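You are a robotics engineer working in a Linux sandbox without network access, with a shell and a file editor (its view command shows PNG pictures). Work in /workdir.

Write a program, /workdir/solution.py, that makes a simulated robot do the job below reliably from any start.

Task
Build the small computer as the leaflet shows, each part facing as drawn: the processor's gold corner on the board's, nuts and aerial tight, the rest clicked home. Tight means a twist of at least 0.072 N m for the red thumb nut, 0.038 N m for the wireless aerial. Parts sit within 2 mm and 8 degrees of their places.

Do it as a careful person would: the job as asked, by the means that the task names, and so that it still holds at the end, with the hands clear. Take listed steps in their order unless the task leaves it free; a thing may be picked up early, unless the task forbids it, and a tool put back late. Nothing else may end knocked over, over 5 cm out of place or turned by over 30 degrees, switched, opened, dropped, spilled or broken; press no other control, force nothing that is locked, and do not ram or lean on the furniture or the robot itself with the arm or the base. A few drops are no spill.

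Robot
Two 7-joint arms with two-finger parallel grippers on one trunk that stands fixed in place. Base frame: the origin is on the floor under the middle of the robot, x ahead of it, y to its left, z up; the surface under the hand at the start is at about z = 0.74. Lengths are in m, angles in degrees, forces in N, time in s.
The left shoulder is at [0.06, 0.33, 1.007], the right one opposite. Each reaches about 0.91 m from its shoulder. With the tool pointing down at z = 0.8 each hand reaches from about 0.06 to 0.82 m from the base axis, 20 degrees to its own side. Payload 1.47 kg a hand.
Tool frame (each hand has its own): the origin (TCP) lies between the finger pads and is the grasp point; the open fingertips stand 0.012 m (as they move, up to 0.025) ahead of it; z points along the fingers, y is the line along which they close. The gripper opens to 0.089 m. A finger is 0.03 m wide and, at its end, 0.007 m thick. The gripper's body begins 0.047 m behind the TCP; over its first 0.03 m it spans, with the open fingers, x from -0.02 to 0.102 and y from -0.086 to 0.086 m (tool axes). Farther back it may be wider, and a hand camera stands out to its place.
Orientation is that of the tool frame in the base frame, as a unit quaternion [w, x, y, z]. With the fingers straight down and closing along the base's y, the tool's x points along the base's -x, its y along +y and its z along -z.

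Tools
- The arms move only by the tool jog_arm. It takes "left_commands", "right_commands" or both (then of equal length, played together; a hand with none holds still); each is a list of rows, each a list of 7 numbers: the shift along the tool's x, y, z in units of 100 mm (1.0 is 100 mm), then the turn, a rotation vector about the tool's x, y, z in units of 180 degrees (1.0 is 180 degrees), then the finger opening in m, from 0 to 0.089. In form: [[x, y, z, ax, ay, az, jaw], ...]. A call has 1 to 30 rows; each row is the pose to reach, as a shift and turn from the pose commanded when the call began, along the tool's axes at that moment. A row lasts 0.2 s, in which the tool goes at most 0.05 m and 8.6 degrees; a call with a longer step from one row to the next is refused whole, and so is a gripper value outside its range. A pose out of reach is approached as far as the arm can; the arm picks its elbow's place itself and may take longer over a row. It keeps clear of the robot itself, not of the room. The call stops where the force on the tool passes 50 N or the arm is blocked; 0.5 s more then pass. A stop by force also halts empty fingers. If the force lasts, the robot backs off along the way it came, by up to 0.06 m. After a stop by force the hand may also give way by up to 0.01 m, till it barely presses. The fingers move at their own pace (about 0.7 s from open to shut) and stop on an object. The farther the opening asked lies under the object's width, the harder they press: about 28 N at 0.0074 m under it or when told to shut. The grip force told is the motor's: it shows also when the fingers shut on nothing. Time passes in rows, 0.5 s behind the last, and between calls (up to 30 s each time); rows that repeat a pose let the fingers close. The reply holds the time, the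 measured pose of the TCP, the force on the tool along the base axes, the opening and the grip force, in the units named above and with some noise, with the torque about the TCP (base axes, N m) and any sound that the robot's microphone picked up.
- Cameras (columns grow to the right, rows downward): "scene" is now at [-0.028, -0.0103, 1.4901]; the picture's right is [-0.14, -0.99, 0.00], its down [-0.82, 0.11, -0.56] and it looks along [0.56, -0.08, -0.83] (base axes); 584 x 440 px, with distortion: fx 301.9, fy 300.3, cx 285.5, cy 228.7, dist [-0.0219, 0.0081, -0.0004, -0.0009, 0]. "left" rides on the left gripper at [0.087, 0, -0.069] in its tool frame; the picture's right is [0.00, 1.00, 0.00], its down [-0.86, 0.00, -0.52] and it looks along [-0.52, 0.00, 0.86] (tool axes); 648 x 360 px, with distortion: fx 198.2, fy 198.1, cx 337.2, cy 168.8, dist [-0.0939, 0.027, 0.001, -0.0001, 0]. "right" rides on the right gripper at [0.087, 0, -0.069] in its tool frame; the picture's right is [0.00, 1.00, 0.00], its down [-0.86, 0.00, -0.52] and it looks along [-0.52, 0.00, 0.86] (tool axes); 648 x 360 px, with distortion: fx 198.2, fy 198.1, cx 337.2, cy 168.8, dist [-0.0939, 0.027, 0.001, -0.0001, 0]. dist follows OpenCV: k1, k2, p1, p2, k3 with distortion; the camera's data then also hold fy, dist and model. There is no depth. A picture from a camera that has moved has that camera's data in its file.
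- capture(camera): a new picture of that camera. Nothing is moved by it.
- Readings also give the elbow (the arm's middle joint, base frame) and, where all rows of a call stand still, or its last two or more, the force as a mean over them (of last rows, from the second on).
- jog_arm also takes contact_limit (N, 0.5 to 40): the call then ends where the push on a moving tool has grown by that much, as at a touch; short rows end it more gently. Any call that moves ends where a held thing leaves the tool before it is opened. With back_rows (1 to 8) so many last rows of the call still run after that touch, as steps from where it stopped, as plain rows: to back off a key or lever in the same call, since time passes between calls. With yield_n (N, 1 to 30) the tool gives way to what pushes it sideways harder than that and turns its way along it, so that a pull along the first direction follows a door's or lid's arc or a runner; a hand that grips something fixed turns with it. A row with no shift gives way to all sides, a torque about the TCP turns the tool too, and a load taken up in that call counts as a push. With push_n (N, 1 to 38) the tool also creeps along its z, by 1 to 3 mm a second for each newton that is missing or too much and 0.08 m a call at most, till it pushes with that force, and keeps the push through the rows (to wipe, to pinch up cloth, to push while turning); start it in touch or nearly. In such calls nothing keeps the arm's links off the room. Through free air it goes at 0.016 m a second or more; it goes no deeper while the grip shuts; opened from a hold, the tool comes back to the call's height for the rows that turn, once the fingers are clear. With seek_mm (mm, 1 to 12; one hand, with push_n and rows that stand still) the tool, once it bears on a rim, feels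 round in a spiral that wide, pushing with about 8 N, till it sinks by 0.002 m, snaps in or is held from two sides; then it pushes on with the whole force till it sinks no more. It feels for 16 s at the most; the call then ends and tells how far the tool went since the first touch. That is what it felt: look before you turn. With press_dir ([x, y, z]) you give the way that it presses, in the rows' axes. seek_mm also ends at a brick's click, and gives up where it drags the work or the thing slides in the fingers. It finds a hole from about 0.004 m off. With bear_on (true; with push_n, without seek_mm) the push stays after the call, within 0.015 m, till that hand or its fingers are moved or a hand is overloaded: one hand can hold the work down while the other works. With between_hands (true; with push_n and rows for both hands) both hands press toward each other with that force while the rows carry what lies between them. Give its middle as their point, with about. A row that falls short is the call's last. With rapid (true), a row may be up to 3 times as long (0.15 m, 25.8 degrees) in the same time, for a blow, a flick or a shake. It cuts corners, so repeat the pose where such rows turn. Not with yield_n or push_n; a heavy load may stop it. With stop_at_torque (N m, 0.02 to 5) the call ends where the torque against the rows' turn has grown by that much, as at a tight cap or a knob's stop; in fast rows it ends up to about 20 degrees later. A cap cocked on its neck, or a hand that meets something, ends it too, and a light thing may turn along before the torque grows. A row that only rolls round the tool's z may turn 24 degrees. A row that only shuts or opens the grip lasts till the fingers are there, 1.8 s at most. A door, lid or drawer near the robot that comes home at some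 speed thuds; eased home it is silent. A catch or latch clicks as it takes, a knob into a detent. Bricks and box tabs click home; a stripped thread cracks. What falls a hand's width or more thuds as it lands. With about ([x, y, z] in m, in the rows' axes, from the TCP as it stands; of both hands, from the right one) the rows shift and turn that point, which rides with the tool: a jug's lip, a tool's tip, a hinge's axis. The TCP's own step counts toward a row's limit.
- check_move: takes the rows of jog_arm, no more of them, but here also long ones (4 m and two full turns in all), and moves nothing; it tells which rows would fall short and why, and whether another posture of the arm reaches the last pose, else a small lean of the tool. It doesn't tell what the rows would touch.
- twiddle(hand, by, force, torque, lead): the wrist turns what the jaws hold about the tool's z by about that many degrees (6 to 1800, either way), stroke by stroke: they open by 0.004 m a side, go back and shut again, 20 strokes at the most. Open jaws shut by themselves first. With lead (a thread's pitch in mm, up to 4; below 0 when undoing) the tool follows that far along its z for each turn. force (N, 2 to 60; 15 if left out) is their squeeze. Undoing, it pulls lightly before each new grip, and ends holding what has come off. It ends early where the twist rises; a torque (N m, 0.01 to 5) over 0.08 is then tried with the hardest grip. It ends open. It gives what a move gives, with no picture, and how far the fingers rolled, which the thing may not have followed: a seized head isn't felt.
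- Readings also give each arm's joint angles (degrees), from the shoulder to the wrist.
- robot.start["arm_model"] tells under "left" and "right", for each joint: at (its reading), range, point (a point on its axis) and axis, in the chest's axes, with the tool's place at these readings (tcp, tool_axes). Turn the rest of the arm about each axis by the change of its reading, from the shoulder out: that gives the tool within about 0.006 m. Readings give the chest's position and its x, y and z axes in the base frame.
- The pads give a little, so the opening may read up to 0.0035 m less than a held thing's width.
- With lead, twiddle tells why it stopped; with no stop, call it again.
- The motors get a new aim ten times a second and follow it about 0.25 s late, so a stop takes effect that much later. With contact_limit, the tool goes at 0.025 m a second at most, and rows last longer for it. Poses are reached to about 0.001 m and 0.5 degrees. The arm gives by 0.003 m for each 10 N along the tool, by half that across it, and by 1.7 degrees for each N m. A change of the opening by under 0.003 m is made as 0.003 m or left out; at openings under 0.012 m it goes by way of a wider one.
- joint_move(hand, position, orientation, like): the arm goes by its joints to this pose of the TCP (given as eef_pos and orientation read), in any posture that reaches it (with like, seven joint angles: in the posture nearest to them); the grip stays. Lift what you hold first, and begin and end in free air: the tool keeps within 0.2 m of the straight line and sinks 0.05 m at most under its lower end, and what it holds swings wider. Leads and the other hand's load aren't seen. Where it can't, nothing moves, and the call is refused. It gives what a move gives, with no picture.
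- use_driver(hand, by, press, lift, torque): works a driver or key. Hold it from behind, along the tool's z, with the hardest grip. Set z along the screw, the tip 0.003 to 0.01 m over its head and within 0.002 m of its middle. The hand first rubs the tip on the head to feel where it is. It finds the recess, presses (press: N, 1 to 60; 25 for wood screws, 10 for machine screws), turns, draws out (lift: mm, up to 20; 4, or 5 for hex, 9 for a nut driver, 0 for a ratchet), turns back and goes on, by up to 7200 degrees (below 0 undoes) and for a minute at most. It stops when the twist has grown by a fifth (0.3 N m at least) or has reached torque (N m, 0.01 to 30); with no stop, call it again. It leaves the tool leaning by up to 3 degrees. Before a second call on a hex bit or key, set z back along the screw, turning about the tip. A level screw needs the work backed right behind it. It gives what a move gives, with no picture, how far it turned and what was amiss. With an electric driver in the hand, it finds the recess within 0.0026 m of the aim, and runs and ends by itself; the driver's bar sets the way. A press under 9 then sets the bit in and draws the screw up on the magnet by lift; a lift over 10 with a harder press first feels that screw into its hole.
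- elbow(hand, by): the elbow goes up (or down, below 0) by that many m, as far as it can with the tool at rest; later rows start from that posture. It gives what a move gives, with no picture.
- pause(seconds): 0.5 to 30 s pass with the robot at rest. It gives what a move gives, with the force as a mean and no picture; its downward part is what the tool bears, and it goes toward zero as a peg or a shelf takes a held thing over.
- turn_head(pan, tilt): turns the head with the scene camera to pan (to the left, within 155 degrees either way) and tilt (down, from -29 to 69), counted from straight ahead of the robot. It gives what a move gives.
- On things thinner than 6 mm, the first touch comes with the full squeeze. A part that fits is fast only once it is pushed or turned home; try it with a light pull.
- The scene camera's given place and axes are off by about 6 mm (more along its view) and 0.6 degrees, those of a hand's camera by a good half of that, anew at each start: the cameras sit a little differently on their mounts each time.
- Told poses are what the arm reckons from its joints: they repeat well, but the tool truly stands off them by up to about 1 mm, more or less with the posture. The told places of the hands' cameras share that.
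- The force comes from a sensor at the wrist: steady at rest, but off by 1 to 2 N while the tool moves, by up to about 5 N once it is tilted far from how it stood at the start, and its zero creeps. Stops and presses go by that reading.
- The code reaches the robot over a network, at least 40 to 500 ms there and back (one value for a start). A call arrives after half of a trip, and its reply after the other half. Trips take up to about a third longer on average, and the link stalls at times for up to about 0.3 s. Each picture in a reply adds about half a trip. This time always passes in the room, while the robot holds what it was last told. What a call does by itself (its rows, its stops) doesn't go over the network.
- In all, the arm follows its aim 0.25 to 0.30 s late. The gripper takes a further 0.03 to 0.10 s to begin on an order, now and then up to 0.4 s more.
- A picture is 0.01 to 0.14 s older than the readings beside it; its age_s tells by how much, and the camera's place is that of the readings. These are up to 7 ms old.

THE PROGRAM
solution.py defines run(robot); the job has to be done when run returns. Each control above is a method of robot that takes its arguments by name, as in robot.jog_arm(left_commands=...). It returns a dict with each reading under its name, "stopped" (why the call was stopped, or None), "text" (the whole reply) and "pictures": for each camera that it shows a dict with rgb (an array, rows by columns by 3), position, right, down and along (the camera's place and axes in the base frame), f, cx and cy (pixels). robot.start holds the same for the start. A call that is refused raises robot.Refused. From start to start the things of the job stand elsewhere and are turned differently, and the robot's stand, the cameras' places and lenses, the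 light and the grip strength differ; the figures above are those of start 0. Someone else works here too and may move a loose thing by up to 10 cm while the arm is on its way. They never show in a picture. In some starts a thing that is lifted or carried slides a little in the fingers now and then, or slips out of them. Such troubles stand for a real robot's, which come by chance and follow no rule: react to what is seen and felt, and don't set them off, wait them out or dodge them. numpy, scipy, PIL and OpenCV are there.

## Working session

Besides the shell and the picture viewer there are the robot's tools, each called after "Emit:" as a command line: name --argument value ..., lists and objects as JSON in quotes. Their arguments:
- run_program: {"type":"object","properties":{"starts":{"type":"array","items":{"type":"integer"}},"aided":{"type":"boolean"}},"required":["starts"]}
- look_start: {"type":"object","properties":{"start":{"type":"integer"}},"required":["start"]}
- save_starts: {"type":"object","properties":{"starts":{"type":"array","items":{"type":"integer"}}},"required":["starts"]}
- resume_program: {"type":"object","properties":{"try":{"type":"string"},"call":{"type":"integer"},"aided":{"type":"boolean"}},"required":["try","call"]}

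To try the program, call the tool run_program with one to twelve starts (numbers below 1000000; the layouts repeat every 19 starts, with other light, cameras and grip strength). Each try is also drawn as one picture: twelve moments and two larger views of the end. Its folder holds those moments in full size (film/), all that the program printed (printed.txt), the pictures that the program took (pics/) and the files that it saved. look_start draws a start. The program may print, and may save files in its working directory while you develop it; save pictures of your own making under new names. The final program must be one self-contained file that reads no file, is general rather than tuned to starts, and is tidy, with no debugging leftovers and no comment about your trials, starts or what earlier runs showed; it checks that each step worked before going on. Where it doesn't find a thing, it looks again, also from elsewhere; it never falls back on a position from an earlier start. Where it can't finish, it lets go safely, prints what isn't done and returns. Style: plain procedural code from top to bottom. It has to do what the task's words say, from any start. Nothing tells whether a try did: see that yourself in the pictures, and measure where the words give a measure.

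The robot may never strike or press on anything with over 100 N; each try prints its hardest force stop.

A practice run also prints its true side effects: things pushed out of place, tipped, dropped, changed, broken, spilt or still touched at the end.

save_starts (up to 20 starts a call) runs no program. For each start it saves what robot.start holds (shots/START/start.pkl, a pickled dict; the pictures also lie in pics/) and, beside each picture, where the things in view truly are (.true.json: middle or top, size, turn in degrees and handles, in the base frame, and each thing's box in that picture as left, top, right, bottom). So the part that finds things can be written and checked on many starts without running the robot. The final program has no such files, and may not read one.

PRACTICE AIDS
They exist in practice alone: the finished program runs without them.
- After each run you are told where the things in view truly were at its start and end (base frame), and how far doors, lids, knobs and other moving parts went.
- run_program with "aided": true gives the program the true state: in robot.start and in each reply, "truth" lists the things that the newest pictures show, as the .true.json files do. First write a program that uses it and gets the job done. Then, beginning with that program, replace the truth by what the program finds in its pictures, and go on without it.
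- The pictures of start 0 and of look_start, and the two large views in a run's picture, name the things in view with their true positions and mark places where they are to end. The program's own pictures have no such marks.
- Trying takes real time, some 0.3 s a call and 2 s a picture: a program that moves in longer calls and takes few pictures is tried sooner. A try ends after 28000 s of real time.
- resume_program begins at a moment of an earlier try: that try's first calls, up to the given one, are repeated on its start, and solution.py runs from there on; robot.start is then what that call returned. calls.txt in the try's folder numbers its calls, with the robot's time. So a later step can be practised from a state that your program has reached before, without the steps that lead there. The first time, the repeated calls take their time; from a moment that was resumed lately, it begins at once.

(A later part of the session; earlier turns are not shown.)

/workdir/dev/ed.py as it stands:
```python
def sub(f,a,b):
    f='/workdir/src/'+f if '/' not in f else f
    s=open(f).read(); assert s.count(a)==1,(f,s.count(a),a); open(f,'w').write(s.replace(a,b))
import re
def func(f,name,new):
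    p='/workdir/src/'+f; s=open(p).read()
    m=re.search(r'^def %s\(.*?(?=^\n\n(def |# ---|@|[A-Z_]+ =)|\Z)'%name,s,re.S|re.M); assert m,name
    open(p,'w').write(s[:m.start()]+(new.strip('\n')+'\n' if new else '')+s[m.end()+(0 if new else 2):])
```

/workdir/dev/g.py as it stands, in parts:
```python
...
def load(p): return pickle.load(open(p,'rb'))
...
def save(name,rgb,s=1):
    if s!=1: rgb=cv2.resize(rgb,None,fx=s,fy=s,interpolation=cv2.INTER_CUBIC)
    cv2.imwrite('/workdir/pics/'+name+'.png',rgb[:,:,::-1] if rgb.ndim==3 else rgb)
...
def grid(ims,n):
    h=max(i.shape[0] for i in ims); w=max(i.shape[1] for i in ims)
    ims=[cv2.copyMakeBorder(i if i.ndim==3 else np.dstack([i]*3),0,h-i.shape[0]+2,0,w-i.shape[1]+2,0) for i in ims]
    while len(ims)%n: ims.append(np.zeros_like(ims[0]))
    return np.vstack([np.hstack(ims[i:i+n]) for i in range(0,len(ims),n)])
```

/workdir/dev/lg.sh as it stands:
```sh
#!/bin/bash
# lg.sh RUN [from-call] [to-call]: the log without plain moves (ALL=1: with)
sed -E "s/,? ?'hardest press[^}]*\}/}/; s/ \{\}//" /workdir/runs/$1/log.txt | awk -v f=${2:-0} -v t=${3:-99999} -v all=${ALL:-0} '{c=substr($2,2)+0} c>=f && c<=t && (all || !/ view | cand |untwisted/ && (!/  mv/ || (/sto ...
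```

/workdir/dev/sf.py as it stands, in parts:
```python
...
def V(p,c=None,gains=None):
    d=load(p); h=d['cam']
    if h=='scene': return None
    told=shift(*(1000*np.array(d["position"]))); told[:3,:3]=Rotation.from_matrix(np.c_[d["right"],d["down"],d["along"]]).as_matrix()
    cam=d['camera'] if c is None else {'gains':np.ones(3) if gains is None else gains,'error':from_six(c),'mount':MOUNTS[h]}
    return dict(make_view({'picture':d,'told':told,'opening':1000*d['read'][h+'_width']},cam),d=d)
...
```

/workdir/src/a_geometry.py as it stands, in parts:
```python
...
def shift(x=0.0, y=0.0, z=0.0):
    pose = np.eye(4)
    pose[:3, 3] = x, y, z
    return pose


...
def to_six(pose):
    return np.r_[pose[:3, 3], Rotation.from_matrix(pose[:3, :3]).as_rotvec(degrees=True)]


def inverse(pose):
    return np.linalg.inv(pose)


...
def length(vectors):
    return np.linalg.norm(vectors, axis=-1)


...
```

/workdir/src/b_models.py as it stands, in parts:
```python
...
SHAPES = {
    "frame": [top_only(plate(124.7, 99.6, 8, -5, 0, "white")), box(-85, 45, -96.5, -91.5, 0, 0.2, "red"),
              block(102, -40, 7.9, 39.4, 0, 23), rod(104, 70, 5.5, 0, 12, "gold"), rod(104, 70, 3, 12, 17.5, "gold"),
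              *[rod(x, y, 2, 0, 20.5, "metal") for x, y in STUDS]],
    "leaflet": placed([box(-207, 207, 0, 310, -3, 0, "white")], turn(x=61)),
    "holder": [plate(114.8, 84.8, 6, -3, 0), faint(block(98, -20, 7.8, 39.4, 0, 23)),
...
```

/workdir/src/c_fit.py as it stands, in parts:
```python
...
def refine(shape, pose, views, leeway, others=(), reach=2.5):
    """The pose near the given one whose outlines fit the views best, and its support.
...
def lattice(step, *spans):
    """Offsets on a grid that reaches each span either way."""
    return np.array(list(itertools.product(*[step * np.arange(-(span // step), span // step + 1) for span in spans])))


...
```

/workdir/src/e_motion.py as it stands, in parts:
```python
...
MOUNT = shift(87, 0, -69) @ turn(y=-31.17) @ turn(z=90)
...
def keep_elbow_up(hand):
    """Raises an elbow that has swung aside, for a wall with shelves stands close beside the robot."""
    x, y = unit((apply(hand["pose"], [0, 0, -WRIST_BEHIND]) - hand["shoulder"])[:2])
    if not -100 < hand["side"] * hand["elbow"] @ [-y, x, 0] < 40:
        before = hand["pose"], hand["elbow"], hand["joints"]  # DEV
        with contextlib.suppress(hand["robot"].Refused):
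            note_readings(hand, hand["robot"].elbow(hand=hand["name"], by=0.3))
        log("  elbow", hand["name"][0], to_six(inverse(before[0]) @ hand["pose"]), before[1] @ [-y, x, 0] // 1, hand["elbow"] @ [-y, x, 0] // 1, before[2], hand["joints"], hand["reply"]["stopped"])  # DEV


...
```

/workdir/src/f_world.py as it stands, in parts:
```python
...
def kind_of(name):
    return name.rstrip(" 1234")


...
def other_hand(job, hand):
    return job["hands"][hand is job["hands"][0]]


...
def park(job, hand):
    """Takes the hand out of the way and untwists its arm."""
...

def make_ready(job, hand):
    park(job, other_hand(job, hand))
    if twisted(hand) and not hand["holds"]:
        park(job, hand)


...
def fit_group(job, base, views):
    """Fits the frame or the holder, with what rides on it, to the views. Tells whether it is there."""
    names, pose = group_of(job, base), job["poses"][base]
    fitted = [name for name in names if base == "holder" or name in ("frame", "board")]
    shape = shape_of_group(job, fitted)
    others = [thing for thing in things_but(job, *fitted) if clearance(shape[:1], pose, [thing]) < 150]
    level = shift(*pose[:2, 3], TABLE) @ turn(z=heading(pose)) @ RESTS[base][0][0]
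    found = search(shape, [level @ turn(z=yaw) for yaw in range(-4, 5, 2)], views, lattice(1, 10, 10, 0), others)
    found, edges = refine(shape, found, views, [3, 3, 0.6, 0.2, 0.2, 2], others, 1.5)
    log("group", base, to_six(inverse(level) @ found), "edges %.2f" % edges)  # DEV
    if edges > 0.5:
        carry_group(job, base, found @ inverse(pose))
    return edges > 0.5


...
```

```bash
cd /workdir && grep -c "leant on" runs/028_start6/texts.txt; grep " elbow " runs/028_start6/log.txt | sed 's/  */ /g; s/\.[0-9],/,/g' | cut -c7-190 | head -50; grep -m1 -A24 "elbow time" runs/028_start6/texts.txt | tail -8; python3 dev/elb.py 028
```

```text
0
c5 elbow l [ 0.3 -0.2 0.5 -0. 0. 0.08] 97.0 22.0 [44, -25, -44, 122, -18, 76, -83.2] [5, -17, -13, 123, -4, 73, -96.0] None
c9 elbow l [-0.06 0.08 -0.1 0.06 -0.15 -0.01] 40.0 40.0 [-1, -25, -16, 128, 2, 79, -61.7] [-1, -25, -16, 128, 2, 79, -61.7] None
c11 elbow l [ 0.39 -0.4 -0.18 0.09 0.09 -0.07] 64.0 21.0 [8, -29, -21, 130, 9, 81, -102.0] [-10, -27, -7, 130, 15, 83, -108.9] None
c29 elbow r [ 0.24 -0.24 0.36 0.04 -0.11 0.01] -58.0 -13.0 [5, -26, -21, 128, 0, 78, -59.5] [-15, -24, -5, 128, 7, 79, -66.7] None
c64 elbow r [-0.14 -0.48 0.2 0. 0. -0. ] -110.0 -51.0 [45, -31, -39, 136, -20, 69, 34.3] [23, -25, -20, 137, -9, 66, 24.4] None
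c66 elbow r [-0. -0.5 0.3 0.11 -0. 0. ] -86.0 -65.0 [19, -26, -35, 126, -15, 75, -9.3] [10, -24, -28, 127, -11, 74, -12.8] None
 c89 elbow r [ 0.2 0.24 -0.1 -0.06 0.09 0.25] -105.0 -30.0 [21, -35, -34, 148, -21, 63, -65.5] [-4, -29, -10, 149, -6, 60, -78.5] None
 c91 elbow r [-0.06 0.08 -0. 0. 0. 0.1 ] -45.0 -45.0 [9, -31, -17, 165, -12, 45, -125.6] [9, -31, -17, 165, -12, 45, -125.6] None
 c102 elbow r [-0.67 -0.29 -0.4 -0.04 0.11 -0.11] 103.0 55.0 [-39, -36, 37, 164, 28, 49, 113.5] [-24, -31, 21, 165, 15, 45, 123.0] None
 c119 elbow r [-0.09 0.4 -0.7 -0.03 0.11 -0.11] 132.0 11.0 [30, 42, -59, 100, 41, 62, 109.1] [-12, 25, -6, 102, 3, 51, 132.7] None
 c128 elbow r [ 0.85 0.41 0.3 -0.09 -0.08 0. ] -43.0 -43.0 [0, 14, 40, 118, -12, 51, 143.9] [-0, 14, 40, 118, -12, 51, 143.7] None
 c132 elbow r [-0.14 0.02 0.1 -0. 0. -0.1 ] -68.0 -49.0 [-6, 20, 47, 119, -19, 48, 104.2] [3, 17, 37, 119, -14, 47, 100.1] None
 c134 elbow r [ 0.09 -0.11 -0.2 0. 0. 0.11] -60.0 -30.0 [-2, 18, 43, 119, -17, 47, 57.3] [15, 15, 24, 119, -8, 46, 51.2] None
 c138 elbow r [0.22 0.18 0.3 0.09 0.08 0.16] -47.0 -47.0 [3, 17, 36, 119, -13, 46, -35.4] [3, 17, 36, 119, -13, 46, -35.3] None
 c142 elbow r [-0.13 0.16 0.5 0.1 -0.05 0.15] -59.0 -21.0 [-2, 18, 42, 119, -17, 48, -77.8] [21, 14, 18, 119, -6, 46, -85.6] None
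 c153 elbow r [ 0.01 -0.1 0.1 -0. 0. 0.16] -70.0 -35.0 [-16, -32, -26, 165, -19, 46, -120.4] [-27, -30, -13, 165, -9, 45, -127.3] None
 c164 elbow r [ 0.39 0.13 0.3 -0.01 0.11 -0.11] 120.0 22.0 [-77, -38, 41, 164, 32, 51, 110.6] [-48, -30, 9, 165, 6, 44, 129.9] None
 c208 elbow r [ 0.39 0.1 0.3 0.24 -0.08 0.11] -58.0 -18.0 [32, -22, -31, 155, -16, 45, 0.6] [12, -19, -10, 155, -5, 44, -8.0] None
 c236 elbow r [ 0.1 -0.5 0.3 0. -0.11 -0. ] -72.0 -46.0 [34, -24, -37, 160, -22, 41, 16.4] [23, -21, -25, 161, -14, 39, 10.9] None
 c243 elbow r [-0.1 -0. 0. 0. -0.11 -0. ] -72.0 -51.0 [17, -28, -28, 147, -15, 59, -0.8] [8, -26, -21, 147, -11, 58, -4.6] None
 c245 elbow r [ 1.2 -0.61 0. -0.11 0. -0. ] -58.0 -6.0 [6, -23, -25, 127, -10, 74, -14.0] [-20, -20, -2, 127, -0, 73, -22.7] None
right_elbow: [-0.0021, -0.3389, 1.298]
chest position: [-0.0002, 0.0001, 1.0069]
chest axes: [[1.0, 0.0, 0.0], [0.0, 1.0, 0.0], [0.0, 0.0, 1.0]]
head pan, tilt: [6.1, 65.0]
c6 jog_arm time: 15.8
left_eef_pos: [0.3998, 0.4803, 1.0303]
left_orientation: [0.001, 1.0, 0.001, 0.0]
left_force: [0.0, -0.1, -0.1]
104 min x -89.89999999999999 min y -439.0
```

```bash
cd /workdir && sed -i 's/@ \[-y, x, 0\] < 40:/@ [-y, x, 0] < 50:/' src/e_motion.py; W=150 dev/lg.sh 026_start2 173 357 | grep -v "mv \|view" | cut -c1-150 | head -70
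```

```text
c173 sighted spacer 1 25 3.9 [599.0 419.7 750.7] tilt 1
c173 plan spacer 1 left cost 0.5 13 23.0 [186.4 -0.6 -0.0] [-0. 0. 27.1] fitting
c180 fit spacer 1 [0.1 1.0 -0.0 0. 0. -0.] e0.9 c0.99
c182 closed spacer 1 12.8 13 [-0.1 -0.0 0.6 -0.2 -0.1 0.0] [-0.7 -0.0 -0.3]
c187 load spacer 1 [-0.9 -0.0 0.2 0. -0.6 0.] e0.9 [-2.1 -0.0 1.2 0. 2.7 -0.] edges 0.90
c187 group frame [2.4 6.2 0.3 0. -0.0 -0.1] e0.73
c189 lowered [-0.2 0.7 -23.5 0.1 0.0 0.1] [0.1 -0.6 -0.4]
c190 fed [-0.4 0.8 -23.5 0.1 0.0 0.0] [1.2 -0.7 -4.5] [-0.1 0.0 -0.]
c192 load spacer 1 [-0.8 -0.0 0.2 0. -0.6 0.] e0.9 [-2.0 -0.0 1.1 0. 2.8 -0.] edges 0.90
c192 group frame [1.9 0.4 0.2 0.0 0.0 3.3] e0.49
c193 put down spacer 1 cost 1.3 [390.2 210. 767.8] [180. 0. 0.]
c208 group frame [-1.1 -4.9 -0.3 0.0 0.1 0.1] e0.99
c226 sighted spacer 1 25 3.9 [389.5 210.3 749.5] tilt 1
c226 plan spacer 1 left cost 0.5 13 23.0 [155.3 -0.2 0.5] [0. 0. 27.1] fitting
c230 fit spacer 1 [-0.4 0.0 -0.0 0. 0. -0.] e0.9 c1.00
c232 closed spacer 1 12.0 13 [-0.4 -0.3 0.0 0.1 -0.1 0.3] [-0.2 0.6 -0.2]
c237 load spacer 1 [-0.4 -0.0 0.2 0.0 -0.3 0.] e0.8 [-0.0 -0.0 0.0 0. -2.9 0.] edges 0.89
c237 group frame [1.0 4.3 0.1 -0.0 0.0 -0.2] e0.70
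c239 lowered [0.1 0.1 -23.1 0.0 0.2 0.2] [-0.3 -0.6 -0.3]
c240 fed [0.3 0.1 -23.1 0.0 0.2 0.2] [-0.4 -0.5 -2.9] [-0.1 0.0 -0.]
c242 load spacer 1 [-0.5 -0.0 0.2 0.0 -0.3 0.] e0.8 [-0.0 -0.0 0.0 0.0 -3.0 0.] edges 0.89
c242 group frame [-0.4 -0.7 0.2 -0.0 -0.0 -0.1] e0.66
c244 lowered [0.0 0.5 -23.1 0.1 0.2 0.0] [-0.3 -0.5 -0.3]
c245 fed [-0.2 0.2 -23.1 0.0 0.2 0.0] [-0.0 0.4 -2.9] [-0.1 0.0 -0.]
c247 lowered [-0.9 0.6 -22.9 0.1 0.2 0.0] [-0.2 -0.6 -0.3]
c248 fed [-1.0 0.3 -22.9 0.0 0.4 0.0] [0.6 -0.5 -4.6] [-0.1 0.0 -0.]
c250 lowered [2.3 -0.5 -22.8 -0.0 0.0 0.0] [-0.2 -0.6 -0.]
c251 fed [1.9 -0.5 -22.7 -0.2 0.1 0.0] [0.0 0.1 -2.7] [-0.1 0.0 -0.]
c253 lowered [0.1 1.1 -22.8 -0.1 0.1 0.0] [-0.2 -0.6 -0.4]
c254 fed [0.5 1.1 -22.8 -0.1 -0.0 0.0] [-1.1 -0.0 -2.8] [-0.1 0.0 -0.]
c256 lowered [0.7 -1.9 -23.0 -0.0 0.0 0.0] [-0.2 -0.5 -0.7]
c257 fed [0.5 -1.5 -23.0 -0.1 0.1 0.0] [0.5 -1.1 -3.3] [-0.0 0.0 -0.]
c259 lowered [-2.7 -0.3 -22.8 -0.1 0.1 0.0] [-0.2 -0.6 -0.7]
c260 fed [-3.0 -0.0 -22.8 -0.1 0.1 0.0] [0.2 0.2 -2.6] [-0.1 0.0 -0.]
c262 lowered [3.3 -0.2 -22.9 -0.0 0.0 0.0] [0.1 -0.8 -1.2]
c263 fed [2.9 0.2 -22.9 -0.0 0.0 0.0] [0.6 -1.3 -3.1] [-0.0 0.0 -0.]
c265 lowered [-1.0 1.7 -22.9 -0.0 0.0 0.] [-0.4 -0.6 -0.5]
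c266 fed [-1.3 1.5 -22.9 -0.1 0.1 0.] [-0.0 0.2 -2.8] [-0.1 0.0 -0.]
c268 lowered [-1.3 -2.1 -22.8 -0.0 0.0 0.0] [0. -0.6 -0.7]
c269 fed [-1.6 -1.7 -22.8 -0.2 0.0 0.0] [0.5 -1.2 -2.9] [-0.1 0.0 -0.]
c271 lowered [1.7 2.0 -22.6 -0.0 0.0 0.0] [-0.2 -0.8 -0.1]
c272 fed [1.5 2.1 -22.6 -0.2 0.0 0.] [0.4 -0.3 -4.3] [-0.1 0.0 -0.]
c274 lowered [1.8 -1.4 -22.6 -0.0 0.0 0.] [-0.1 -0.6 -0.6]
c275 fed [1.6 -1.4 -22.6 -0.2 -0.0 0.0] [0.7 -0.3 -4.5] [-0.1 0.0 -0.]
c276 put down spacer 1 cost 1.3 [390.4 210. 767.2] [180. 0. 0.]
c296 sighted spacer 1 25 3.9 [390.6 209.6 749.6] tilt 0
c296 plan spacer 1 left cost 0.5 13 23.0 [167.4 -0.2 0.1] [0. 0. 27.1] fitting
c300 fit spacer 1 [-0.1 -0.0 -0.0 -0. 0. 0.] e0.9 c1.00
c302 closed spacer 1 12.8 13 [-0.0 0.1 0.0 0.2 -0.0 0.1] [-0.4 0.1 -0.4]
c307 load spacer 1 [-0.7 -0.0 0.2 0. -0.5 0.] e0.9 [-2.1 -0.0 1.2 0. 5.7 0.] edges 0.90
c307 group frame [2.7 1.6 0.4 0.1 0.0 4.0] e0.49
c308 put down spacer 1 cost 1.4 [390.0 210. 767.2] [180. 0. 0.]
c323 group frame [-0.4 -3.5 -0.2 -0.0 0.1 0.4] e0.99
c341 sighted spacer 1 25 3.9 [390.6 210.0 749.6] tilt 1
c341 plan spacer 1 left cost 0.5 13 23.0 [158.8 0.5 0.9] [0. -0. 27.1] fitting
c345 fit spacer 1 [-0.0 -0.0 -0.0 0. 0. 0.] e0.9 c0.99
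c347 closed spacer 1 12.8 13 [0.2 -0.2 0.5 0.1 -0.1 -0.0] [-0.3 0.2 -0.7]
c352 load spacer 1 [-0.6 -0.0 0.3 0.0 -0.4 -0.] e0.9 [-2.2 -0.0 1.2 0. 8.7 -0.] edges 0.90
c352 group frame [-1.0 0.9 1.7 0.2 0.1 0.2] e0.93
c354 lowered [0.3 0.5 -0.7 -0.0 0.1 0.1] [0.2 -0.5 -1.1]
c354 fed [0.3 0.5 -0.7 -0.0 0.1 0.1] [0.2 -0.5 -1.1] [-0.0 -0.0 0.0]
c354 home False True [0.3 0.5 -0.7 -0.0 0.1 0.1] [0.2 -0.5 -1.1]
c357 group frame [0.1 -0.5 1.8 0.2 0.1 -0.0] e0.92
c357 seated spacer 1 [-0.1 0.7 0.0 -0.4 -0.0 0.] e0.8 c0.97
c357 MARK step 1 spacer
c357 plan spacer 2 right cost 1.8 13 23.0 [-165. -0. 0.] [0. 0. 27.1] fitting
```

```bash
cd /workdir && grep -h "calibrated" runs/02[1-8]*/log.txt | sed 's/  */ /g' | cut -c1-150 | awk 'NR%1==0' | tail -30; grep -E "c(187|192|237|242|307|352) view" runs/026_start2/log.txt; cat dev/sf.py | head -40
```

```text
 48.0 c29 calibrated right [ 3.32 1.89 4.07 -0.26 0.12 0.05] [422.74 55.43 752. -0.03 -0.13 -7.37] 0.9863718203407221 [ 86.88 -0.7 -69.24]
 72.8 c42 calibrated left [ 1.15 4.12 -3.68 -0.17 -0.06 -0.06] [422.76 54.71 752.02 -0.05 -0.15 -7.34] 0.9750373103863752 [ 86.41 -0.9 -69.17]
 53.8 c31 calibrated right [ 2.77 0.76 -0.3 0.1 0.2 -0.14] [452.04 4.32 751.96 -0.01 0.06 -5.67] 0.9892739985072752 [ 86.82 -0.57 -69.24]
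 80.0 c44 calibrated left [ 3.84 2.49 0.48 0.31 -0.18 -0.2 ] [452.19 4.25 751.94 -0.01 0.01 -5.54] 0.9656994692757258 [ 86.49 -0.97 -69.11]
 49.2 c29 calibrated right [ 2.4 1.97 3.94 -0.12 0.04 -0.16] [ 374.58 66.31 752.03 0.06 -0.03 -179.86] 0.9296558454402024 [ 86.89 -0.68 -69.13]
 75.6 c42 calibrated left [ 4.48 2.44 1.18 -0.15 -0.23 -0.02] [ 374.46 66.15 752.04 -0.05 -0. -179.83] 0.9330952475236038 [ 86.43 -0.85 -69.27]
 48.2 c29 calibrated right [ 0.63 -2.63 0.1 0.16 0.33 -0.14] [504.64 20.82 751.95 0.03 -0.01 94.62] 0.9774031208316898 [ 86.88 -0.66 -69.33]
 73.2 c42 calibrated left [ 0.05 -2.92 1.66 -0.01 0.24 0.21] [504.25 21.2 751.92 -0. -0.02 94.67] 0.9650112881127203 [ 86.31 -0.98 -69.1 ]
 52.3 c29 calibrated right [ 1.76 -0.49 1.15 0.17 -0.03 -0.07] [503.79 23.3 752. -0.02 -0.02 27.98] 0.971941851525117 [ 87. -0.56 -69.13]
 77.2 c42 calibrated left [ 2.56 -0.84 5.36 0.37 -0.23 -0.2 ] [503.81 23.01 751.99 0.06 0.06 27.72] 0.9829465519863935 [ 86.56 -0.97 -69.16]
 59.7 c31 calibrated right [-0.44 0.89 9.49 0.01 0.43 0.12] [ 344.32 15.28 752.01 0.11 0.01 -178.86] 0.9655414730214495 [ 87.11 -0.58 -69.06]
 88.2 c44 calibrated left [ 0.51 -2.32 3.12 0.21 -0.07 0.16] [ 344.16 14.96 752. 0.16 0.01 -178.79] 0.9666441431093471 [ 86.33 -0.85 -69.24]
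 55.2 c29 calibrated right [ 1.18 -2.9 3.27 -0.2 -0.16 -0.08] [ 488.7 -1.69 751.99 0.03 0.15 -172.33] 0.9589914997082865 [ 86.83 -0.62 -69.17]
 84.6 c42 calibrated left [ 1.57 2.22 -1.32 -0.06 0.51 0.38] [ 488.68 -1.68 751.99 0.02 0.12 -172.36] 0.956820961333583 [ 86.34 -0.95 -69.29]
 51.0 c29 calibrated right [ 0.67 2.89 -4.55 0.23 0.21 -0.03] [396.53 -13.79 752.01 -0.12 0.3 -89.98] 0.9859659825500922 [ 86.81 -0.69 -68.96]
 77.2 c42 calibrated left [-0.39 -0.22 5.06 -0.1 0.06 -0.03] [397.37 -14.43 751.98 -0.02 0.1 -89.83] 0.9907544632505627 [ 86.53 -1. -69.29]
 57.7 c29 calibrated right [-3.02 1.78 -1.97 0.13 -0.11 0.05] [477.24 -22.35 752.04 0.03 0.01 -90.85] 0.9773974346486574 [ 87.02 -0.58 -69.12]
 86.0 c42 calibrated left [ 0.14 -0.51 0.05 0.13 0.23 0.26] [477.27 -22.44 752.03 0.03 -0.01 -90.75] 0.9720662549915905 [ 86.34 -0.96 -69.09]
 54.4 c31 calibrated right [-1.02 -2.92 -1.04 0.08 -0.18 -0.06] [454.67 -24.82 751.95 0.05 0.14 -94.68] 0.984135399982278 [ 86.88 -0.81 -69.12]
 78.7 c44 calibrated left [ 0.78 2.53 0.02 -0.21 0.15 -0.06] [453.76 -23.27 751.96 -0.04 0.36 -94.66] 0.9893058143917496 [ 86.39 -1.01 -69.19]
 51.3 c29 calibrated right [ 0.76 2.86 -4.4 0.23 0.19 0.01] [396.51 -13.76 751.96 -0.13 0.3 -90.04] 0.9863658050525652 [ 86.82 -0.66 -69.05]
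 79.6 c42 calibrated left [-0.43 -0.31 5.11 -0.11 0.08 -0.05] [397.45 -14.37 751.94 -0.03 0.12 -89.8 ] 0.9886806128607633 [ 86.51 -0.87 -69.15]
 55.9 c31 calibrated right [-2.26 1.88 6.27 -0.13 0.12 -0.16] [437.64 140.47 752.05 0.03 0.14 -84.07] 0.9817425457954307 [ 86.85 -0.67 -69.21]
 79.7 c43 calibrated left [-2.77 0.57 -0.61 0.09 0.4 0.21] [437.77 139.71 752.04 0.01 0.06 -83.82] 0.9713385755235621 [ 86.56 -0.8 -69.2 ]
 62.1 c29 calibrated right [ 1.06 -1.25 -0.96 0.02 -0.1 0.09] [381.86 124.66 751.96 -0.12 0.04 -90.06] 0.9888844689177889 [ 86.97 -0.7 -69.01]
 92.9 c42 calibrated left [ 4.79 -0.72 6.48 0.11 -0.16 0.07] [382.21 124.57 751.95 -0.1 -0. -89.86] 0.9748961952232085 [ 86.3 -1.06 -69.15]
 61.2 c29 calibrated right [ 1.88 0.67 -6.36 0.05 -0.04 -0.15] [382.73 -25.63 751.96 -0. 0.11 -90.28] 0.9683230947403828 [ 86.96 -0.64 -69.19]
 93.7 c42 calibrated left [ 2.97 -2.21 -8.18 0.41 0.03 -0.06] [381.95 -25.04 751.97 -0.07 0.02 -89.99] 0.9801079927836276 [ 86.31 -1.01 -69.19]
 84.3 c60 calibrated right [-2.16 2.06 6.26 -0.1 0.09 -0.06] [437.62 140.23 752.06 0.01 0.13 -84.2 ] 0.9854321842954934 [ 86.84 -0.63 -69.07]
 117.1 c83 calibrated left [-2.55 0.47 -0.76 0.09 0.35 0.24] [437.78 139.76 752. 0.02 0.07 -83.87] 0.9705983305948218 [ 86.46 -1. -68.96]
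 402.4 c187 view 43 left
 408.4 c192 view 44 left
 501.9 c237 view 54 left
 507.5 c242 view 55 left
 622.9 c307 view 61 left
 715.9 c352 view 71 left
import re,glob,pickle,time
import os; os.environ['OPENBLAS_NUM_THREADS']='1'
for f in sorted(glob.glob('/workdir/src/*.py')): exec(compile(open(f).read(),f,'exec'))
from g import load,save,grid
np.set_printoptions(suppress=True,linewidth=160,precision=2)
MR=np.eye(4); MR[:3,:3]=np.array([[0,1,0],[-0.8556,0,-0.5176],[-0.5176,0,0.8556]]).T
MOUNTS={'right':shift(86.9,-0.6,-69.08)@MR,'left':shift(86.4,-1.0,-69.1)@MR}
def V(p,c=None,gains=None):
    d=load(p); h=d['cam']
    if h=='scene': return None
    told=shift(*(1000*np.array(d["position"]))); told[:3,:3]=Rotation.from_matrix(np.c_[d["right"],d["down"],d["along"]]).as_matrix()
    cam=d['camera'] if c is None else {'gains':np.ones(3) if gains is None else gains,'error':from_six(c),'mount':MOUNTS[h]}
    return dict(make_view({'picture':d,'told':told,'opening':1000*d['read'][h+'_width']},cam),d=d)
def corrected(v,c): return dict(v,pose=v['told']@from_six(c))
def draw(view,items,s=4,pad=12,maxw=900,others=()):
    L=[match_edges(view,sh,T,1.0,[o for j,o in enumerate(items) if j!=i]+list(others)) for i,(sh,T) in enumerate(items)]
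    P=np.vstack([l['pixels'] for l in L])
    if not len(P): return np.zeros((10,10,3),np.uint8)
    lo=np.maximum(P.min(0)-pad,0).astype(int); hi=(P.max(0)+pad).astype(int)
    im=(255*(view['image'][lo[1]:hi[1],lo[0]:hi[0]]/255)**0.6).astype(np.uint8); s=min(s,maxw/max(im.shape[:2]))
    im=cv2.resize(im,None,fx=s,fy=s,interpolation=cv2.INTER_CUBIC)
    for l in L:
        for p,t,o in zip(l['pixels'],l['trust'],l['offset']):
            q=((p-lo+0.5)*s-0.5).round().astype(int); im[max(q[1]-1,0):q[1]+1,max(q[0]-1,0):q[0]+1]=(0,255,0) if t>0.3 and abs(o)<0.8 else (255,0,255)
    return im[::-1,::-1].copy()
def shapefit(objs,views,corr0,free_corr=True,sig=1.0,its=(2,1.5,1,1,1),vs=(0.4,0.4,0.4,0.1,0.1,0.1),name='a',cols=3,maxw=620,show=None):
    """objs: list of (text, pose, leeway); text has {name=value} or {name} fields"""
    par={}
    for t,_,_ in objs:
        for n,v in re.findall(r'\{(\w+)=([-\d.]+)\}',t): par[n]=float(v)
    names=list(par); p0=np.array([par[n] for n in names]); codes=[compile(re.sub(r'\{(\w+)(=[-\d.]+)?\}',r'P_\1',t),'m','eval') for t,_,_ in objs]
    def build(p): 
        g=dict(globals(),**{'P_'+n:v for n,v in zip(names,p)}); return [eval(c,g) for c in codes]
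    ed=lambda sh:np.vstack([s['edges'] for s in sh if s['outlined']])
    n=len(names); no=len(objs); nv=len(views)
    x=np.r_[np.zeros(n+6*no),corr0 if free_corr else np.zeros(9),np.zeros(6*nv)]; ic=n+6*no
    lee=np.r_[[sig]*n,np.concatenate([o[2] for o in objs]),[4,4,4,.4,.4,.4,1,1,1] if free_corr else [1e-3]*9,list(vs)*nv]
    def getview(x,k):
        v=corrected(views[k],x[ic:ic+9]) if free_corr else dict(views[k]); D=v['tool']@from_six(x[ic+9+6*k:ic+15+6*k])@inverse(v['tool']); v['pose']=D@v['pose']; v['tool']=D@v['tool']; return v
    for reach in its:
```

```bash
cd /workdir/dev && cat > cd.py <<'E'
import sys
from sf import *
def log(*a): pass
# cd.py RUN hand step: camera error from single views of the frame, held at its first pose
run,h=sys.argv[1:3]; fs=sorted(glob.glob(f'/workdir/runs/{run}/snap_*'))
F=pickle.load(open(sorted(glob.glob(f'/workdir/runs/{run}/mark_*'),key=lambda f:int(f.split('_')[-1][:-4]))[0],'rb'))[0]['poses']['frame']
for f in fs[int(sys.argv[3]):int(sys.argv[4])]:
    d=load(f)
    if d['cam']!=h or length((d['pose']-F)[:2,3])>170: continue
    v=V(f); oth=[(SHAPES[kind_of(n)],p) for n,p in d['poses'].items() if n!='frame' and length((p-F)[:2,3])<200]
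    best=max((refine(SHAPES['frame'],shift(z=z)@F,[v],[5,5,5,1,1,1],oth,4) for z in (0,3)),key=lambda x:x[1])
    print(f.split('/')[-1][5:8],'t',d['read']['time'],to_six(inverse(F)@best[0]),'cam',to_six(inverse(v['pose'])@F@inverse(best[0])@v['pose']),'%.2f'%best[1],'age',d.get('age_s'))
E
python3 cd.py 026_start2 left 13 110
```

```text
013 t 67.0 [ 2.3  -2.16 -1.66 -0.17 -0.18 -0.12] cam [ 0.76  2.53 -0.03 -0.23  0.15 -0.05] 0.98 age 0.039
014 t 69.9 [ 3.61  1.13  0.08  0.07 -0.32 -0.14] cam [ 1.01  2.06  0.54 -0.31  0.12 -0.13] 0.99 age 0.024
015 t 72.8 [ 0.63  2.89 -1.62  0.13 -0.02 -0.14] cam [ 0.84  2.77 -0.04 -0.11  0.13 -0.09] 0.99 age 0.032
016 t 75.8 [-2.68  2.62 -0.66  0.13  0.25  0.03] cam [ 0.69  2.57 -0.24 -0.21  0.18  0.04] 0.99 age 0.017
017 t 78.7 [-2.82 -0.86 -1.68 -0.07  0.25 -0.18] cam [ 0.72  2.47 -0.06 -0.23  0.18 -0.1 ] 0.98 age 0.025
019 t 129.8 [-0.24  1.4   2.04  0.34  0.06 -0.03] cam [-0.85 -0.87  1.4   0.01 -0.28 -0.21] 0.97 age 0.015
020 t 135.1 [-0.67  1.01  1.14  0.58 -0.05  0.23] cam [ 0.89 -0.93  0.72 -0.55 -0.26  0.11] 0.95 age 0.021
021 t 140.6 [-0.33  1.33  1.2   0.43  0.12 -0.04] cam [ 0.49 -0.42  0.66  0.03  0.4   0.2 ] 0.96 age 0.04
022 t 145.9 [-0.36  1.34  0.98  0.33  0.27 -0.  ] cam [ 0.31 -0.75  0.03  0.38 -0.16 -0.1 ] 0.94 age 0.015
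023 t 166.8 [-0.1   0.65  1.36  0.16  0.07 -0.06] cam [-0.5  -0.83  1.1  -0.02 -0.11 -0.14] 0.99 age 0.033
024 t 170.4 [ 0.27  0.46  0.16  0.34 -0.05  0.16] cam [ 0.12 -0.74 -0.32 -0.31 -0.2   0.05] 0.93 age 0.029
025 t 174.0 [-0.26  0.28  0.42  0.27  0.01 -0.02] cam [-0.25 -0.41  0.03 -0.07  0.23  0.11] 0.99 age 0.034
026 t 177.6 [-0.29  0.42  0.3   0.06  0.2  -0.  ] cam [ 0.26 -0.45  0.35  0.12 -0.14 -0.09] 0.97 age 0.02
027 t 201.3 [ 0.07  0.92  2.19  0.35  0.   -0.05] cam [-0.71 -1.47  0.9   0.02 -0.15 -0.32] 0.90 age 0.016
028 t 221.5 [ 0.14  0.64  1.16  0.16  0.04 -0.04] cam [-0.36 -0.77  0.73  0.01 -0.12 -0.13] 0.98 age 0.012
029 t 225.1 [ 0.3   0.12 -0.02  0.34 -0.05  0.16] cam [ 0.21 -0.94 -0.66 -0.31 -0.21  0.06] 0.93 age 0.041
030 t 228.9 [-0.52  0.27  0.22  0.26  0.03 -0.05] cam [-0.15 -0.5  -0.24 -0.05  0.24  0.1 ] 0.98 age 0.014
031 t 232.4 [-0.44  0.26  0.45  0.08  0.19 -0.  ] cam [ 0.04 -0.39  0.49  0.13 -0.14 -0.09] 0.96 age 0.037
032 t 256.4 [ 0.32  0.87  2.37  0.62 -0.08 -0.09] cam [-0.29 -0.87  1.58 -0.13  0.57  0.24] 0.97 age 0.019
043 t 402.4 [ 0.4   1.71  3.2   0.31 -0.04  0.01] cam [-0.86 -1.81  1.87  0.12 -0.25 -0.14] 0.94 age 0.045
044 t 408.4 [ 0.37  1.38  3.09  0.23 -0.03  0.  ] cam [-0.76 -1.8   1.97  0.09 -0.19 -0.11] 0.95 age 0.018
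054 t 501.9 [ 0.26  1.41  2.81  0.29  0.04 -0.04] cam [-0.85 -1.62  1.95 -0.02 -0.23 -0.18] 0.94 age 0.025
055 t 507.5 [ 0.15  1.32  2.73  0.25  0.08 -0.01] cam [-0.77 -1.68  2.05 -0.06 -0.21 -0.13] 0.95 age 0.031
061 t 622.9 [ 0.45  1.45  2.95  0.29 -0.04 -0.06] cam [-0.83 -1.69  1.68  0.14 -0.2  -0.19] 0.96 age 0.029
071 t 715.9 [-0.29  1.37  2.71  0.24  0.1  -0.05] cam [-1.   -1.44  2.16 -0.03 -0.2  -0.18] 0.96 age 0.022
072 t 724.7 [0.19 1.3  2.47 0.36 0.11 0.08] cam [-0.01 -1.65  1.54 -0.01 -0.36 -0.12] 0.92 age 0.039
082 t 840.1 [0.47 1.45 3.48 0.41 0.02 0.02] cam [-0.14 -1.71  4.24 -0.35  0.18  0.13] 0.95 age 0.028
083 t 846.3 [ 0.29  1.52  3.19  0.4   0.02 -0.01] cam [-0.04 -1.58  3.95 -0.34  0.19  0.1 ] 0.92 age 0.022
084 t 868.4 [ 0.39  1.64  3.2   0.42 -0.04  0.03] cam [ 0.17 -1.64  4.08 -0.38  0.13  0.12] 0.91 age 0.035
093 t 958.1 [ 0.93  1.23  2.46  0.46 -0.08  0.08] cam [-0.49 -2.02  2.89 -0.39 -0.27 -0.07] 0.94 age 0.018
094 t 964.3 [ 0.69  1.29  2.6   0.31 -0.22 -0.02] cam [-0.53 -1.11  2.7  -0.18 -0.27 -0.19] 0.89 age 0.028
095 t 978.0 [ 0.52  1.22  2.54  0.35 -0.18 -0.03] cam [-0.33 -1.27  2.73 -0.23 -0.26 -0.19] 0.87 age 0.018
096 t 981.8 [ 0.94  1.28  3.27  0.37 -0.18 -0.02] cam [-0.22 -2.09  2.23  0.3  -0.23 -0.17] 0.90 age 0.017
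097 t 985.6 [ 0.58  1.38  2.62  0.35 -0.13 -0.04] cam [-0.53 -1.33  3.   -0.28 -0.19 -0.16] 0.83 age 0.043
098 t 989.2 [-0.1   1.64  2.44  0.17 -0.11  0.13] cam [ 1.33 -1.53  2.23 -0.16  0.04  0.17] 0.91 age 0.042
099 t 993.0 [0.11 1.28 2.62 0.33 0.13 0.02] cam [ 0.57 -1.62  2.2   0.36 -0.02  0.01] 0.95 age 0.015
100 t 1005.1 [ 0.64  1.45  2.72  0.38 -0.08  0.02] cam [-0.15 -1.25  3.43 -0.38  0.07  0.06] 0.84 age 0.025
101 t 1015.7 [ 0.59  0.21  3.16  0.79 -0.45  0.76] cam [ 3.79 -3.55  2.68 -0.44 -1.08  0.24] 0.78 age 0.026
107 t 1076.0 [-1.19  1.04  3.51  0.69 -0.47  0.33] cam [ 3.3  -2.03  3.78 -0.42 -0.79 -0.1 ] 0.82 age 0.038
108 t 1081.8 [ 1.79  0.88  2.66  0.33 -0.2  -0.26] cam [-2.16 -1.75  2.45 -0.2  -0.14 -0.39] 0.94 age 0.017
109 t 1095.5 [-0.17  0.64  3.17  0.76 -0.42  0.48] cam [ 3.18 -3.04  3.08 -0.5  -0.85  0.04] 0.81 age 0.02
```

```bash
cd /workdir && for r in runs/02[4-6]*; do echo -n "$(basename $r): "; grep -E "sighted (spacer|nut)" $r/log.txt | sed 's/[][]/ /g' | awk '$7>2.5 && $10<753 {printf "%d:%.1f(%d) ", $1, $10, $12}'; echo; done; cd dev; python3 - <<'E'
from sf import *
for f in sorted(glob.glob('/workdir/runs/026_start2/snap_*'))[13:110:6]:
    d=load(f); v=V(f); print(f[-25:],d['cam'],d['f'],d['cx'],to_six(inverse(d['pose']@MOUNT)@v['told']),d['read'][d['cam']+'_joint angles'])
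E
```

```text
024_start1: 273:746.7(1) 
024_start4: 139:745.8(90) 202:746.8(1) 573:746.8(1) 611:746.5(1) 
024_start5: 1071:747.8(47) 1124:746.5(2) 
024_start7: 
025_start13: 126:747.2(1) 160:747.1(0) 297:747.0(1) 408:747.2(0) 
025_start15: 
025_start16: 233:746.7(1) 335:746.8(0) 
025_start3: 181:747.1(179) 207:747.1(0) 243:747.2(1) 276:747.2(1) 313:747.0(0) 487:747.4(1) 
026_start10: 193:747.2(1) 373:746.5(1) 
026_start2: 145:748.1(91) 177:747.0(90) 232:747.4(89) 301:748.6(90) 366:750.8(1) 476:749.5(1) 596:749.6(0) 689:749.6(1) 762:747.2(1) 1052:749.7(1) 1373:749.0(0) 
026_start3: 260:747.1(0) 482:746.7(0) 
026_start6: 166:747.8(1) 700:745.8(91) 772:747.1(1) 933:746.8(1) 
026_start8: 193:747.1(1) 438:746.7(179) 509:746.5(180) 584:747.5(90) 654:746.6(0) 
026_start9: 183:747.6(1) 447:746.7(0) 486:746.6(2) 537:745.7(94) 574:745.4(89) 669:747.6(91) 743:748.6(111) 828:747.5(121) 898:747.7(113) 986:747.4(93) 1074:748.7(111) 
/026_start2/snap_013_.pkl left 198.2 337.2 [-0.83  0.68  0.18 -0.07 -0.01 -0.03] [164.8, -37.0, -112.9, 108.7, -39.1, 61.4, -93.6]
tart2/snap_019_spacer.pkl left 198.2 337.2 [-0.78  0.48  0.12  0.11  0.15  0.09] [-22.2, 12.4, 58.4, 140.7, -19.0, 34.0, 148.9]
tart2/snap_025_spacer.pkl left 198.2 337.2 [-0.55  0.35  0.26 -0.11 -0.19 -0.01] [-75.0, -4.0, 107.2, 143.0, 6.5, 35.9, -50.1]
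tart2/snap_031_spacer.pkl left 198.2 337.2 [-1.12  0.57  0.22 -0.11  0.1   0.01] [-80.8, -3.6, 113.4, 142.7, 5.8, 36.0, -139.3]
tart2/snap_037_spacer.pkl left 198.2 337.2 [-1.02  0.13  0.43  0.11 -0.01  0.02] [-7.6, -3.5, 26.6, 152.1, 3.4, 31.3, 76.6]
tart2/snap_043_spacer.pkl left 198.2 337.2 [-0.79  0.66 -0.1   0.1   0.07  0.01] [9.6, 4.5, 27.8, 140.2, -3.5, 36.1, 140.8]
tart2/snap_049_spacer.pkl left 198.2 337.2 [-0.79  0.56  0.14  0.02  0.07 -0.05] [-25.6, -9.7, 47.1, 152.0, 12.0, 35.3, 126.4]
tart2/snap_055_spacer.pkl left 198.2 337.2 [-1.04  0.53  0.1   0.14  0.14  0.06] [-4.4, 7.1, 41.4, 139.1, -8.4, 36.3, 133.5]
tart2/snap_061_spacer.pkl left 198.2 337.2 [-1.02  0.77  0.05  0.1   0.05  0.01] [1.9, 6.0, 35.2, 139.4, -6.1, 36.0, 146.7]
tart2/snap_067_spacer.pkl left 198.2 337.2 [-1.12  0.87  0.06  0.19  0.04 -0.02] [-19.7, -8.8, 40.9, 152.1, 10.0, 34.9, 37.6]
tart2/snap_073_spacer.pkl right 198.2 337.2 [-0.89 -0.01  0.14  0.16 -0.01 -0.12] [-4.8, 35.7, 30.7, 101.7, -23.1, 49.1, 21.6]
tart2/snap_079_spacer.pkl right 198.2 337.2 [-0.6  -0.01  0.21 -0.12  0.15  0.04] [-37.8, 13.0, 75.9, 141.5, -21.8, 37.0, -110.2]
tart2/snap_085_spacer.pkl right 198.2 337.2 [-0.61 -0.14  0.16 -0.07  0.03 -0.02] [-14.4, 32.6, 45.5, 114.1, -32.3, 46.5, 157.1]
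tart2/snap_091_spacer.pkl right 198.2 337.2 [-0.52  0.17  0.25  0.16 -0.07 -0.06] [0.6, 24.0, 28.8, 113.9, -15.8, 46.0, 48.1]
tart2/snap_097_spacer.pkl left 198.2 337.2 [-1.08  0.38  0.03  0.17  0.03 -0.13] [23.4, 23.7, 6.4, 109.7, -3.5, 46.9, 47.4]
tart2/snap_103_spacer.pkl left 198.2 337.2 [-0.68  0.49  0.19  0.06 -0.13 -0.1 ] [17.0, -6.8, 3.1, 152.2, 0.5, 34.5, -45.3]
tart2/snap_109_spacer.pkl left 198.2 337.2 [-0.78  0.23 -0.14  0.15 -0.13 -0.02] [21.2, 23.6, 9.1, 110.3, -4.6, 46.2, 54.2]
```

```bash
cd /workdir/dev; python3 - <<'E'
from sf import *
def log(*a): pass
ims=[]
for n in (17,22,31,36,41,66):
    v=V(glob.glob(f'/workdir/runs/026_start2/snap_{n:03d}*')[0]); print(n,v['d']['cam'],v['opening'],v['d']['read']['time'])
    im=(255*np.clip(v['image']/255,0,1)**0.6).astype(np.uint8)[190:350,200:300]; im=cv2.resize(im,None,fx=2.6,fy=2.6,interpolation=cv2.INTER_CUBIC)
    for y in (30,370): cv2.line(im,(0,y),(400,y),(255,255,0),1)
    ims.append(im)
save('a',grid(ims,6))
E
ALL=1 ./lg.sh 026_start2 58 60 | cut -c1-150; grep -n "chest" ../runs/026_start2/texts.txt | awk 'NR%60<2' | head -12
```

```text
17 left 88.8 78.7
22 left 88.8 145.9
31 left 88.8 232.4
36 left 88.8 301.2
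41 left 88.8 366.4
66 left 88.4 673.5
c58 mv l [384.9 79.3 827.5] err [-0.0 -0.1 -0.1 -0.0 -0.0 0.0] F [0. 0.2 -0.2] w 0.0 
c58 LOST spacer 1
c59 mv l [300. 500. 1060.] err [-0.7 0.4 -0.1 -0.2 -0.2 -0.] F [-0.2 0.2 -0.2] w 88.8 
c60 mv l [384.7 79.5 811.9] err [-0.1 0.2 -0.3 0.0 -0.1 0.0] F [-0. -0. -0.2] w 88.8 
19:chest position: [0.0, 0.0002, 1.0069]
666:chest axes: [[1.0, 0.0, 0.0], [0.0, 1.0, 0.0], [0.0, 0.0, 1.0]]
689:chest position: [0.0, 0.0002, 1.0069]
1370:chest axes: [[1.0, 0.0, 0.0], [0.0, 1.0, 0.0], [0.0, 0.0, 1.0]]
1391:chest position: [-0.0002, 0.0002, 1.0069]
2078:chest axes: [[1.0, 0.0, 0.0], [0.0, 1.0, 0.0], [0.0, 0.0, 1.0]]
2101:chest position: [0.0, 0.0002, 1.0069]
2782:chest axes: [[1.0, 0.0, 0.0], [0.0, 1.0, 0.0], [0.0, 0.0, 1.0]]
2804:chest position: [0.0, 0.0002, 1.0069]
3489:chest axes: [[1.0, 0.0, 0.0], [0.0, 1.0, 0.0], [0.0, 0.0, 1.0]]
3512:chest position: [0.0, 0.0002, 1.0069]
4195:chest axes: [[1.0, 0.0, 0.0], [0.0, 1.0, 0.0], [0.0, 0.0, 1.0]]
```

View /workdir/pics/a.png

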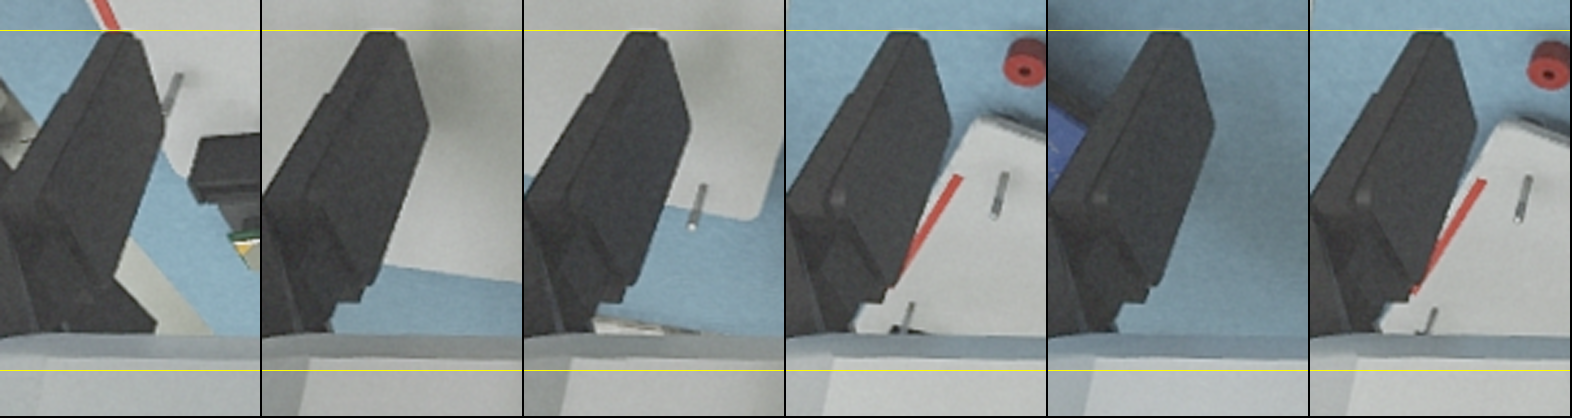

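```bash
cd /workdir && python3 - <<'E'
import sys; sys.path.insert(0,'dev')
from ed import *
sub('f_world.py','''    park(job, other_hand(job, hand))
    middle, views''','''    make_ready(job, hand)
    middle, views''')
sub('f_world.py','views, lattice(1, 10, 10, 0), others)','views, lattice(1, 10, 10, 1) * [1, 1, 2], others)')
E
W=140 dev/lg.sh 026_start2 722 1322 | grep -v "mv \|view" | awk '!/sighted/ || $5>1.6' | head -50; grep -E "c7[3-5][0-9] view" runs/026_start2/log.txt | head -8
```

```text
c722 group frame [-1.1 -1.2 2.3 0.1 -0.0 -0.0] e0.90
c722 seated nut 1 [0.2 0.5 0.1 -0.1 0.0 0.] e0.9 c0.99
c722 MARK step 9 processor
c722 plan processor right cost 7.3 37.6 47.6 [-89.3 0. -0.] [-0. 0. 22.3] fitting
c728 fit processor [-0.3 -3.1 0.0 0. 0. -0.2] e0.6 c0.80
c730 closed processor 37.6 37.6 [0.0 -0.1 -0.0 0. 0.3 0.0] [-0.4 -0.4 -1.]
c731 INJECT drop processor 0.70
c742 sighted processor 25 1.9 [426.0 -101.3 763.5] tilt 27
c742 sighted processor 50 1.9 [426.0 -101.3 763.4] tilt 27
c742 sighted processor 100 1.9 [426.0 -101.3 763.5] tilt 28
c751 sighted processor 25 1.9 [426.0 -101.3 763.1] tilt 27
c751 sighted processor 50 1.9 [426.0 -101.3 763.1] tilt 27
c751 sighted processor 100 1.9 [426.0 -101.3 763.1] tilt 27
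c759 sighted processor 130 1.9 [426.0 -101.4 763.0] tilt 26
c768 sighted processor 25 1.9 [425.9 -101.3 763.3] tilt 27
c768 sighted processor 50 1.9 [425.9 -101.3 763.3] tilt 27
c768 sighted processor 100 1.9 [425.9 -101.3 763.3] tilt 27
c795 sighted processor 25 1.8 [425.9 -101.3 763.1] tilt 27
c795 sighted processor 50 1.8 [426. -101.3 763.1] tilt 28
c795 sighted processor 100 1.8 [426. -101.3 763.1] tilt 27
c823 plan processor NONE
c833 sighted processor 25 1.7 [426.3 -101.4 762.8] tilt 29
c833 sighted processor 50 1.7 [426.3 -101.4 762.8] tilt 29
c833 sighted processor 100 1.7 [426.3 -101.4 762.8] tilt 29
c843 sighted processor 130 1.7 [426.4 -101.0 762.3] tilt 27
c854 sighted processor 25 1.9 [425.9 -101.7 763.2] tilt 27
c854 sighted processor 50 1.9 [425.9 -101.7 763.2] tilt 27
c854 sighted processor 100 1.9 [425.9 -101.7 763.2] tilt 27
c903 plan processor right cost 70.8 12 22.0 [-165. -6.4 24.1] [-26.5 -13.2 27.6] rough
c910 fit processor [-2.0 -1.8 -0.0 -0. -0. -7.1] e0.5 c0.35
c912 closed processor 0.0 12 [0.2 0.1 0.6 -0.0 0.1 0.1] [-0.3 -1.9 -3.2]
c913 MISSED processor [0.2 0.1 0.6 -0.0 0.1 0.1]
c924 sighted processor 25 1.9 [428.0 -101.6 762.9] tilt 26
c924 sighted processor 50 1.9 [428.0 -101.6 762.9] tilt 26
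c924 sighted processor 100 1.9 [428.0 -101.6 762.9] tilt 26
c935 sighted processor 130 2.0 [428.1 -101.5 763.0] tilt 27
c986 sighted processor 25 1.9 [427.7 -101.8 763.4] tilt 27
c986 sighted processor 50 1.9 [427.7 -101.8 763.4] tilt 27
c986 sighted processor 100 1.9 [427.7 -101.8 763.4] tilt 27
c1000 plan processor left cost 70.8 12 16.4 [195. -6.4 24.1] [-26.6 -13.2 27.5] rough
c1006 fit processor [-4.2 -2.0 -0.0 -0. -0. -7.4] e0.5 c0.31
c1008 closed processor 0.0 12 [-0.2 -0.4 0.2 0.2 0.4 -0.0] [-1.7 -2.6 -5.7]
c1009 MISSED processor [-0.2 -0.4 0.2 0.2 0.4 -0.0]
c1020 sighted processor 25 1.9 [429.1 -101.9 763.1] tilt 27
c1020 sighted processor 50 1.9 [429.1 -101.9 763.1] tilt 27
c1020 sighted processor 100 1.9 [429.1 -101.9 763.1] tilt 27
c1028 sighted processor 130 1.9 [429.3 -101.8 763.0] tilt 25
c1036 sighted processor 25 1.9 [429.2 -101.8 763.3] tilt 26
c1036 sighted processor 50 1.9 [429.2 -101.8 763.3] tilt 26
c1036 sighted processor 100 1.9 [429.2 -101.8 763.3] tilt 26
1591.7 c736 view 145 right
1595.3 c738 view 146 right
1599.2 c740 view 147 right
1602.8 c742 view 148 right
1624.4 c745 view 149 right
1628.2 c747 view 150 right
1632.0 c749 view 151 right
1635.9 c751 view 152 right
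```

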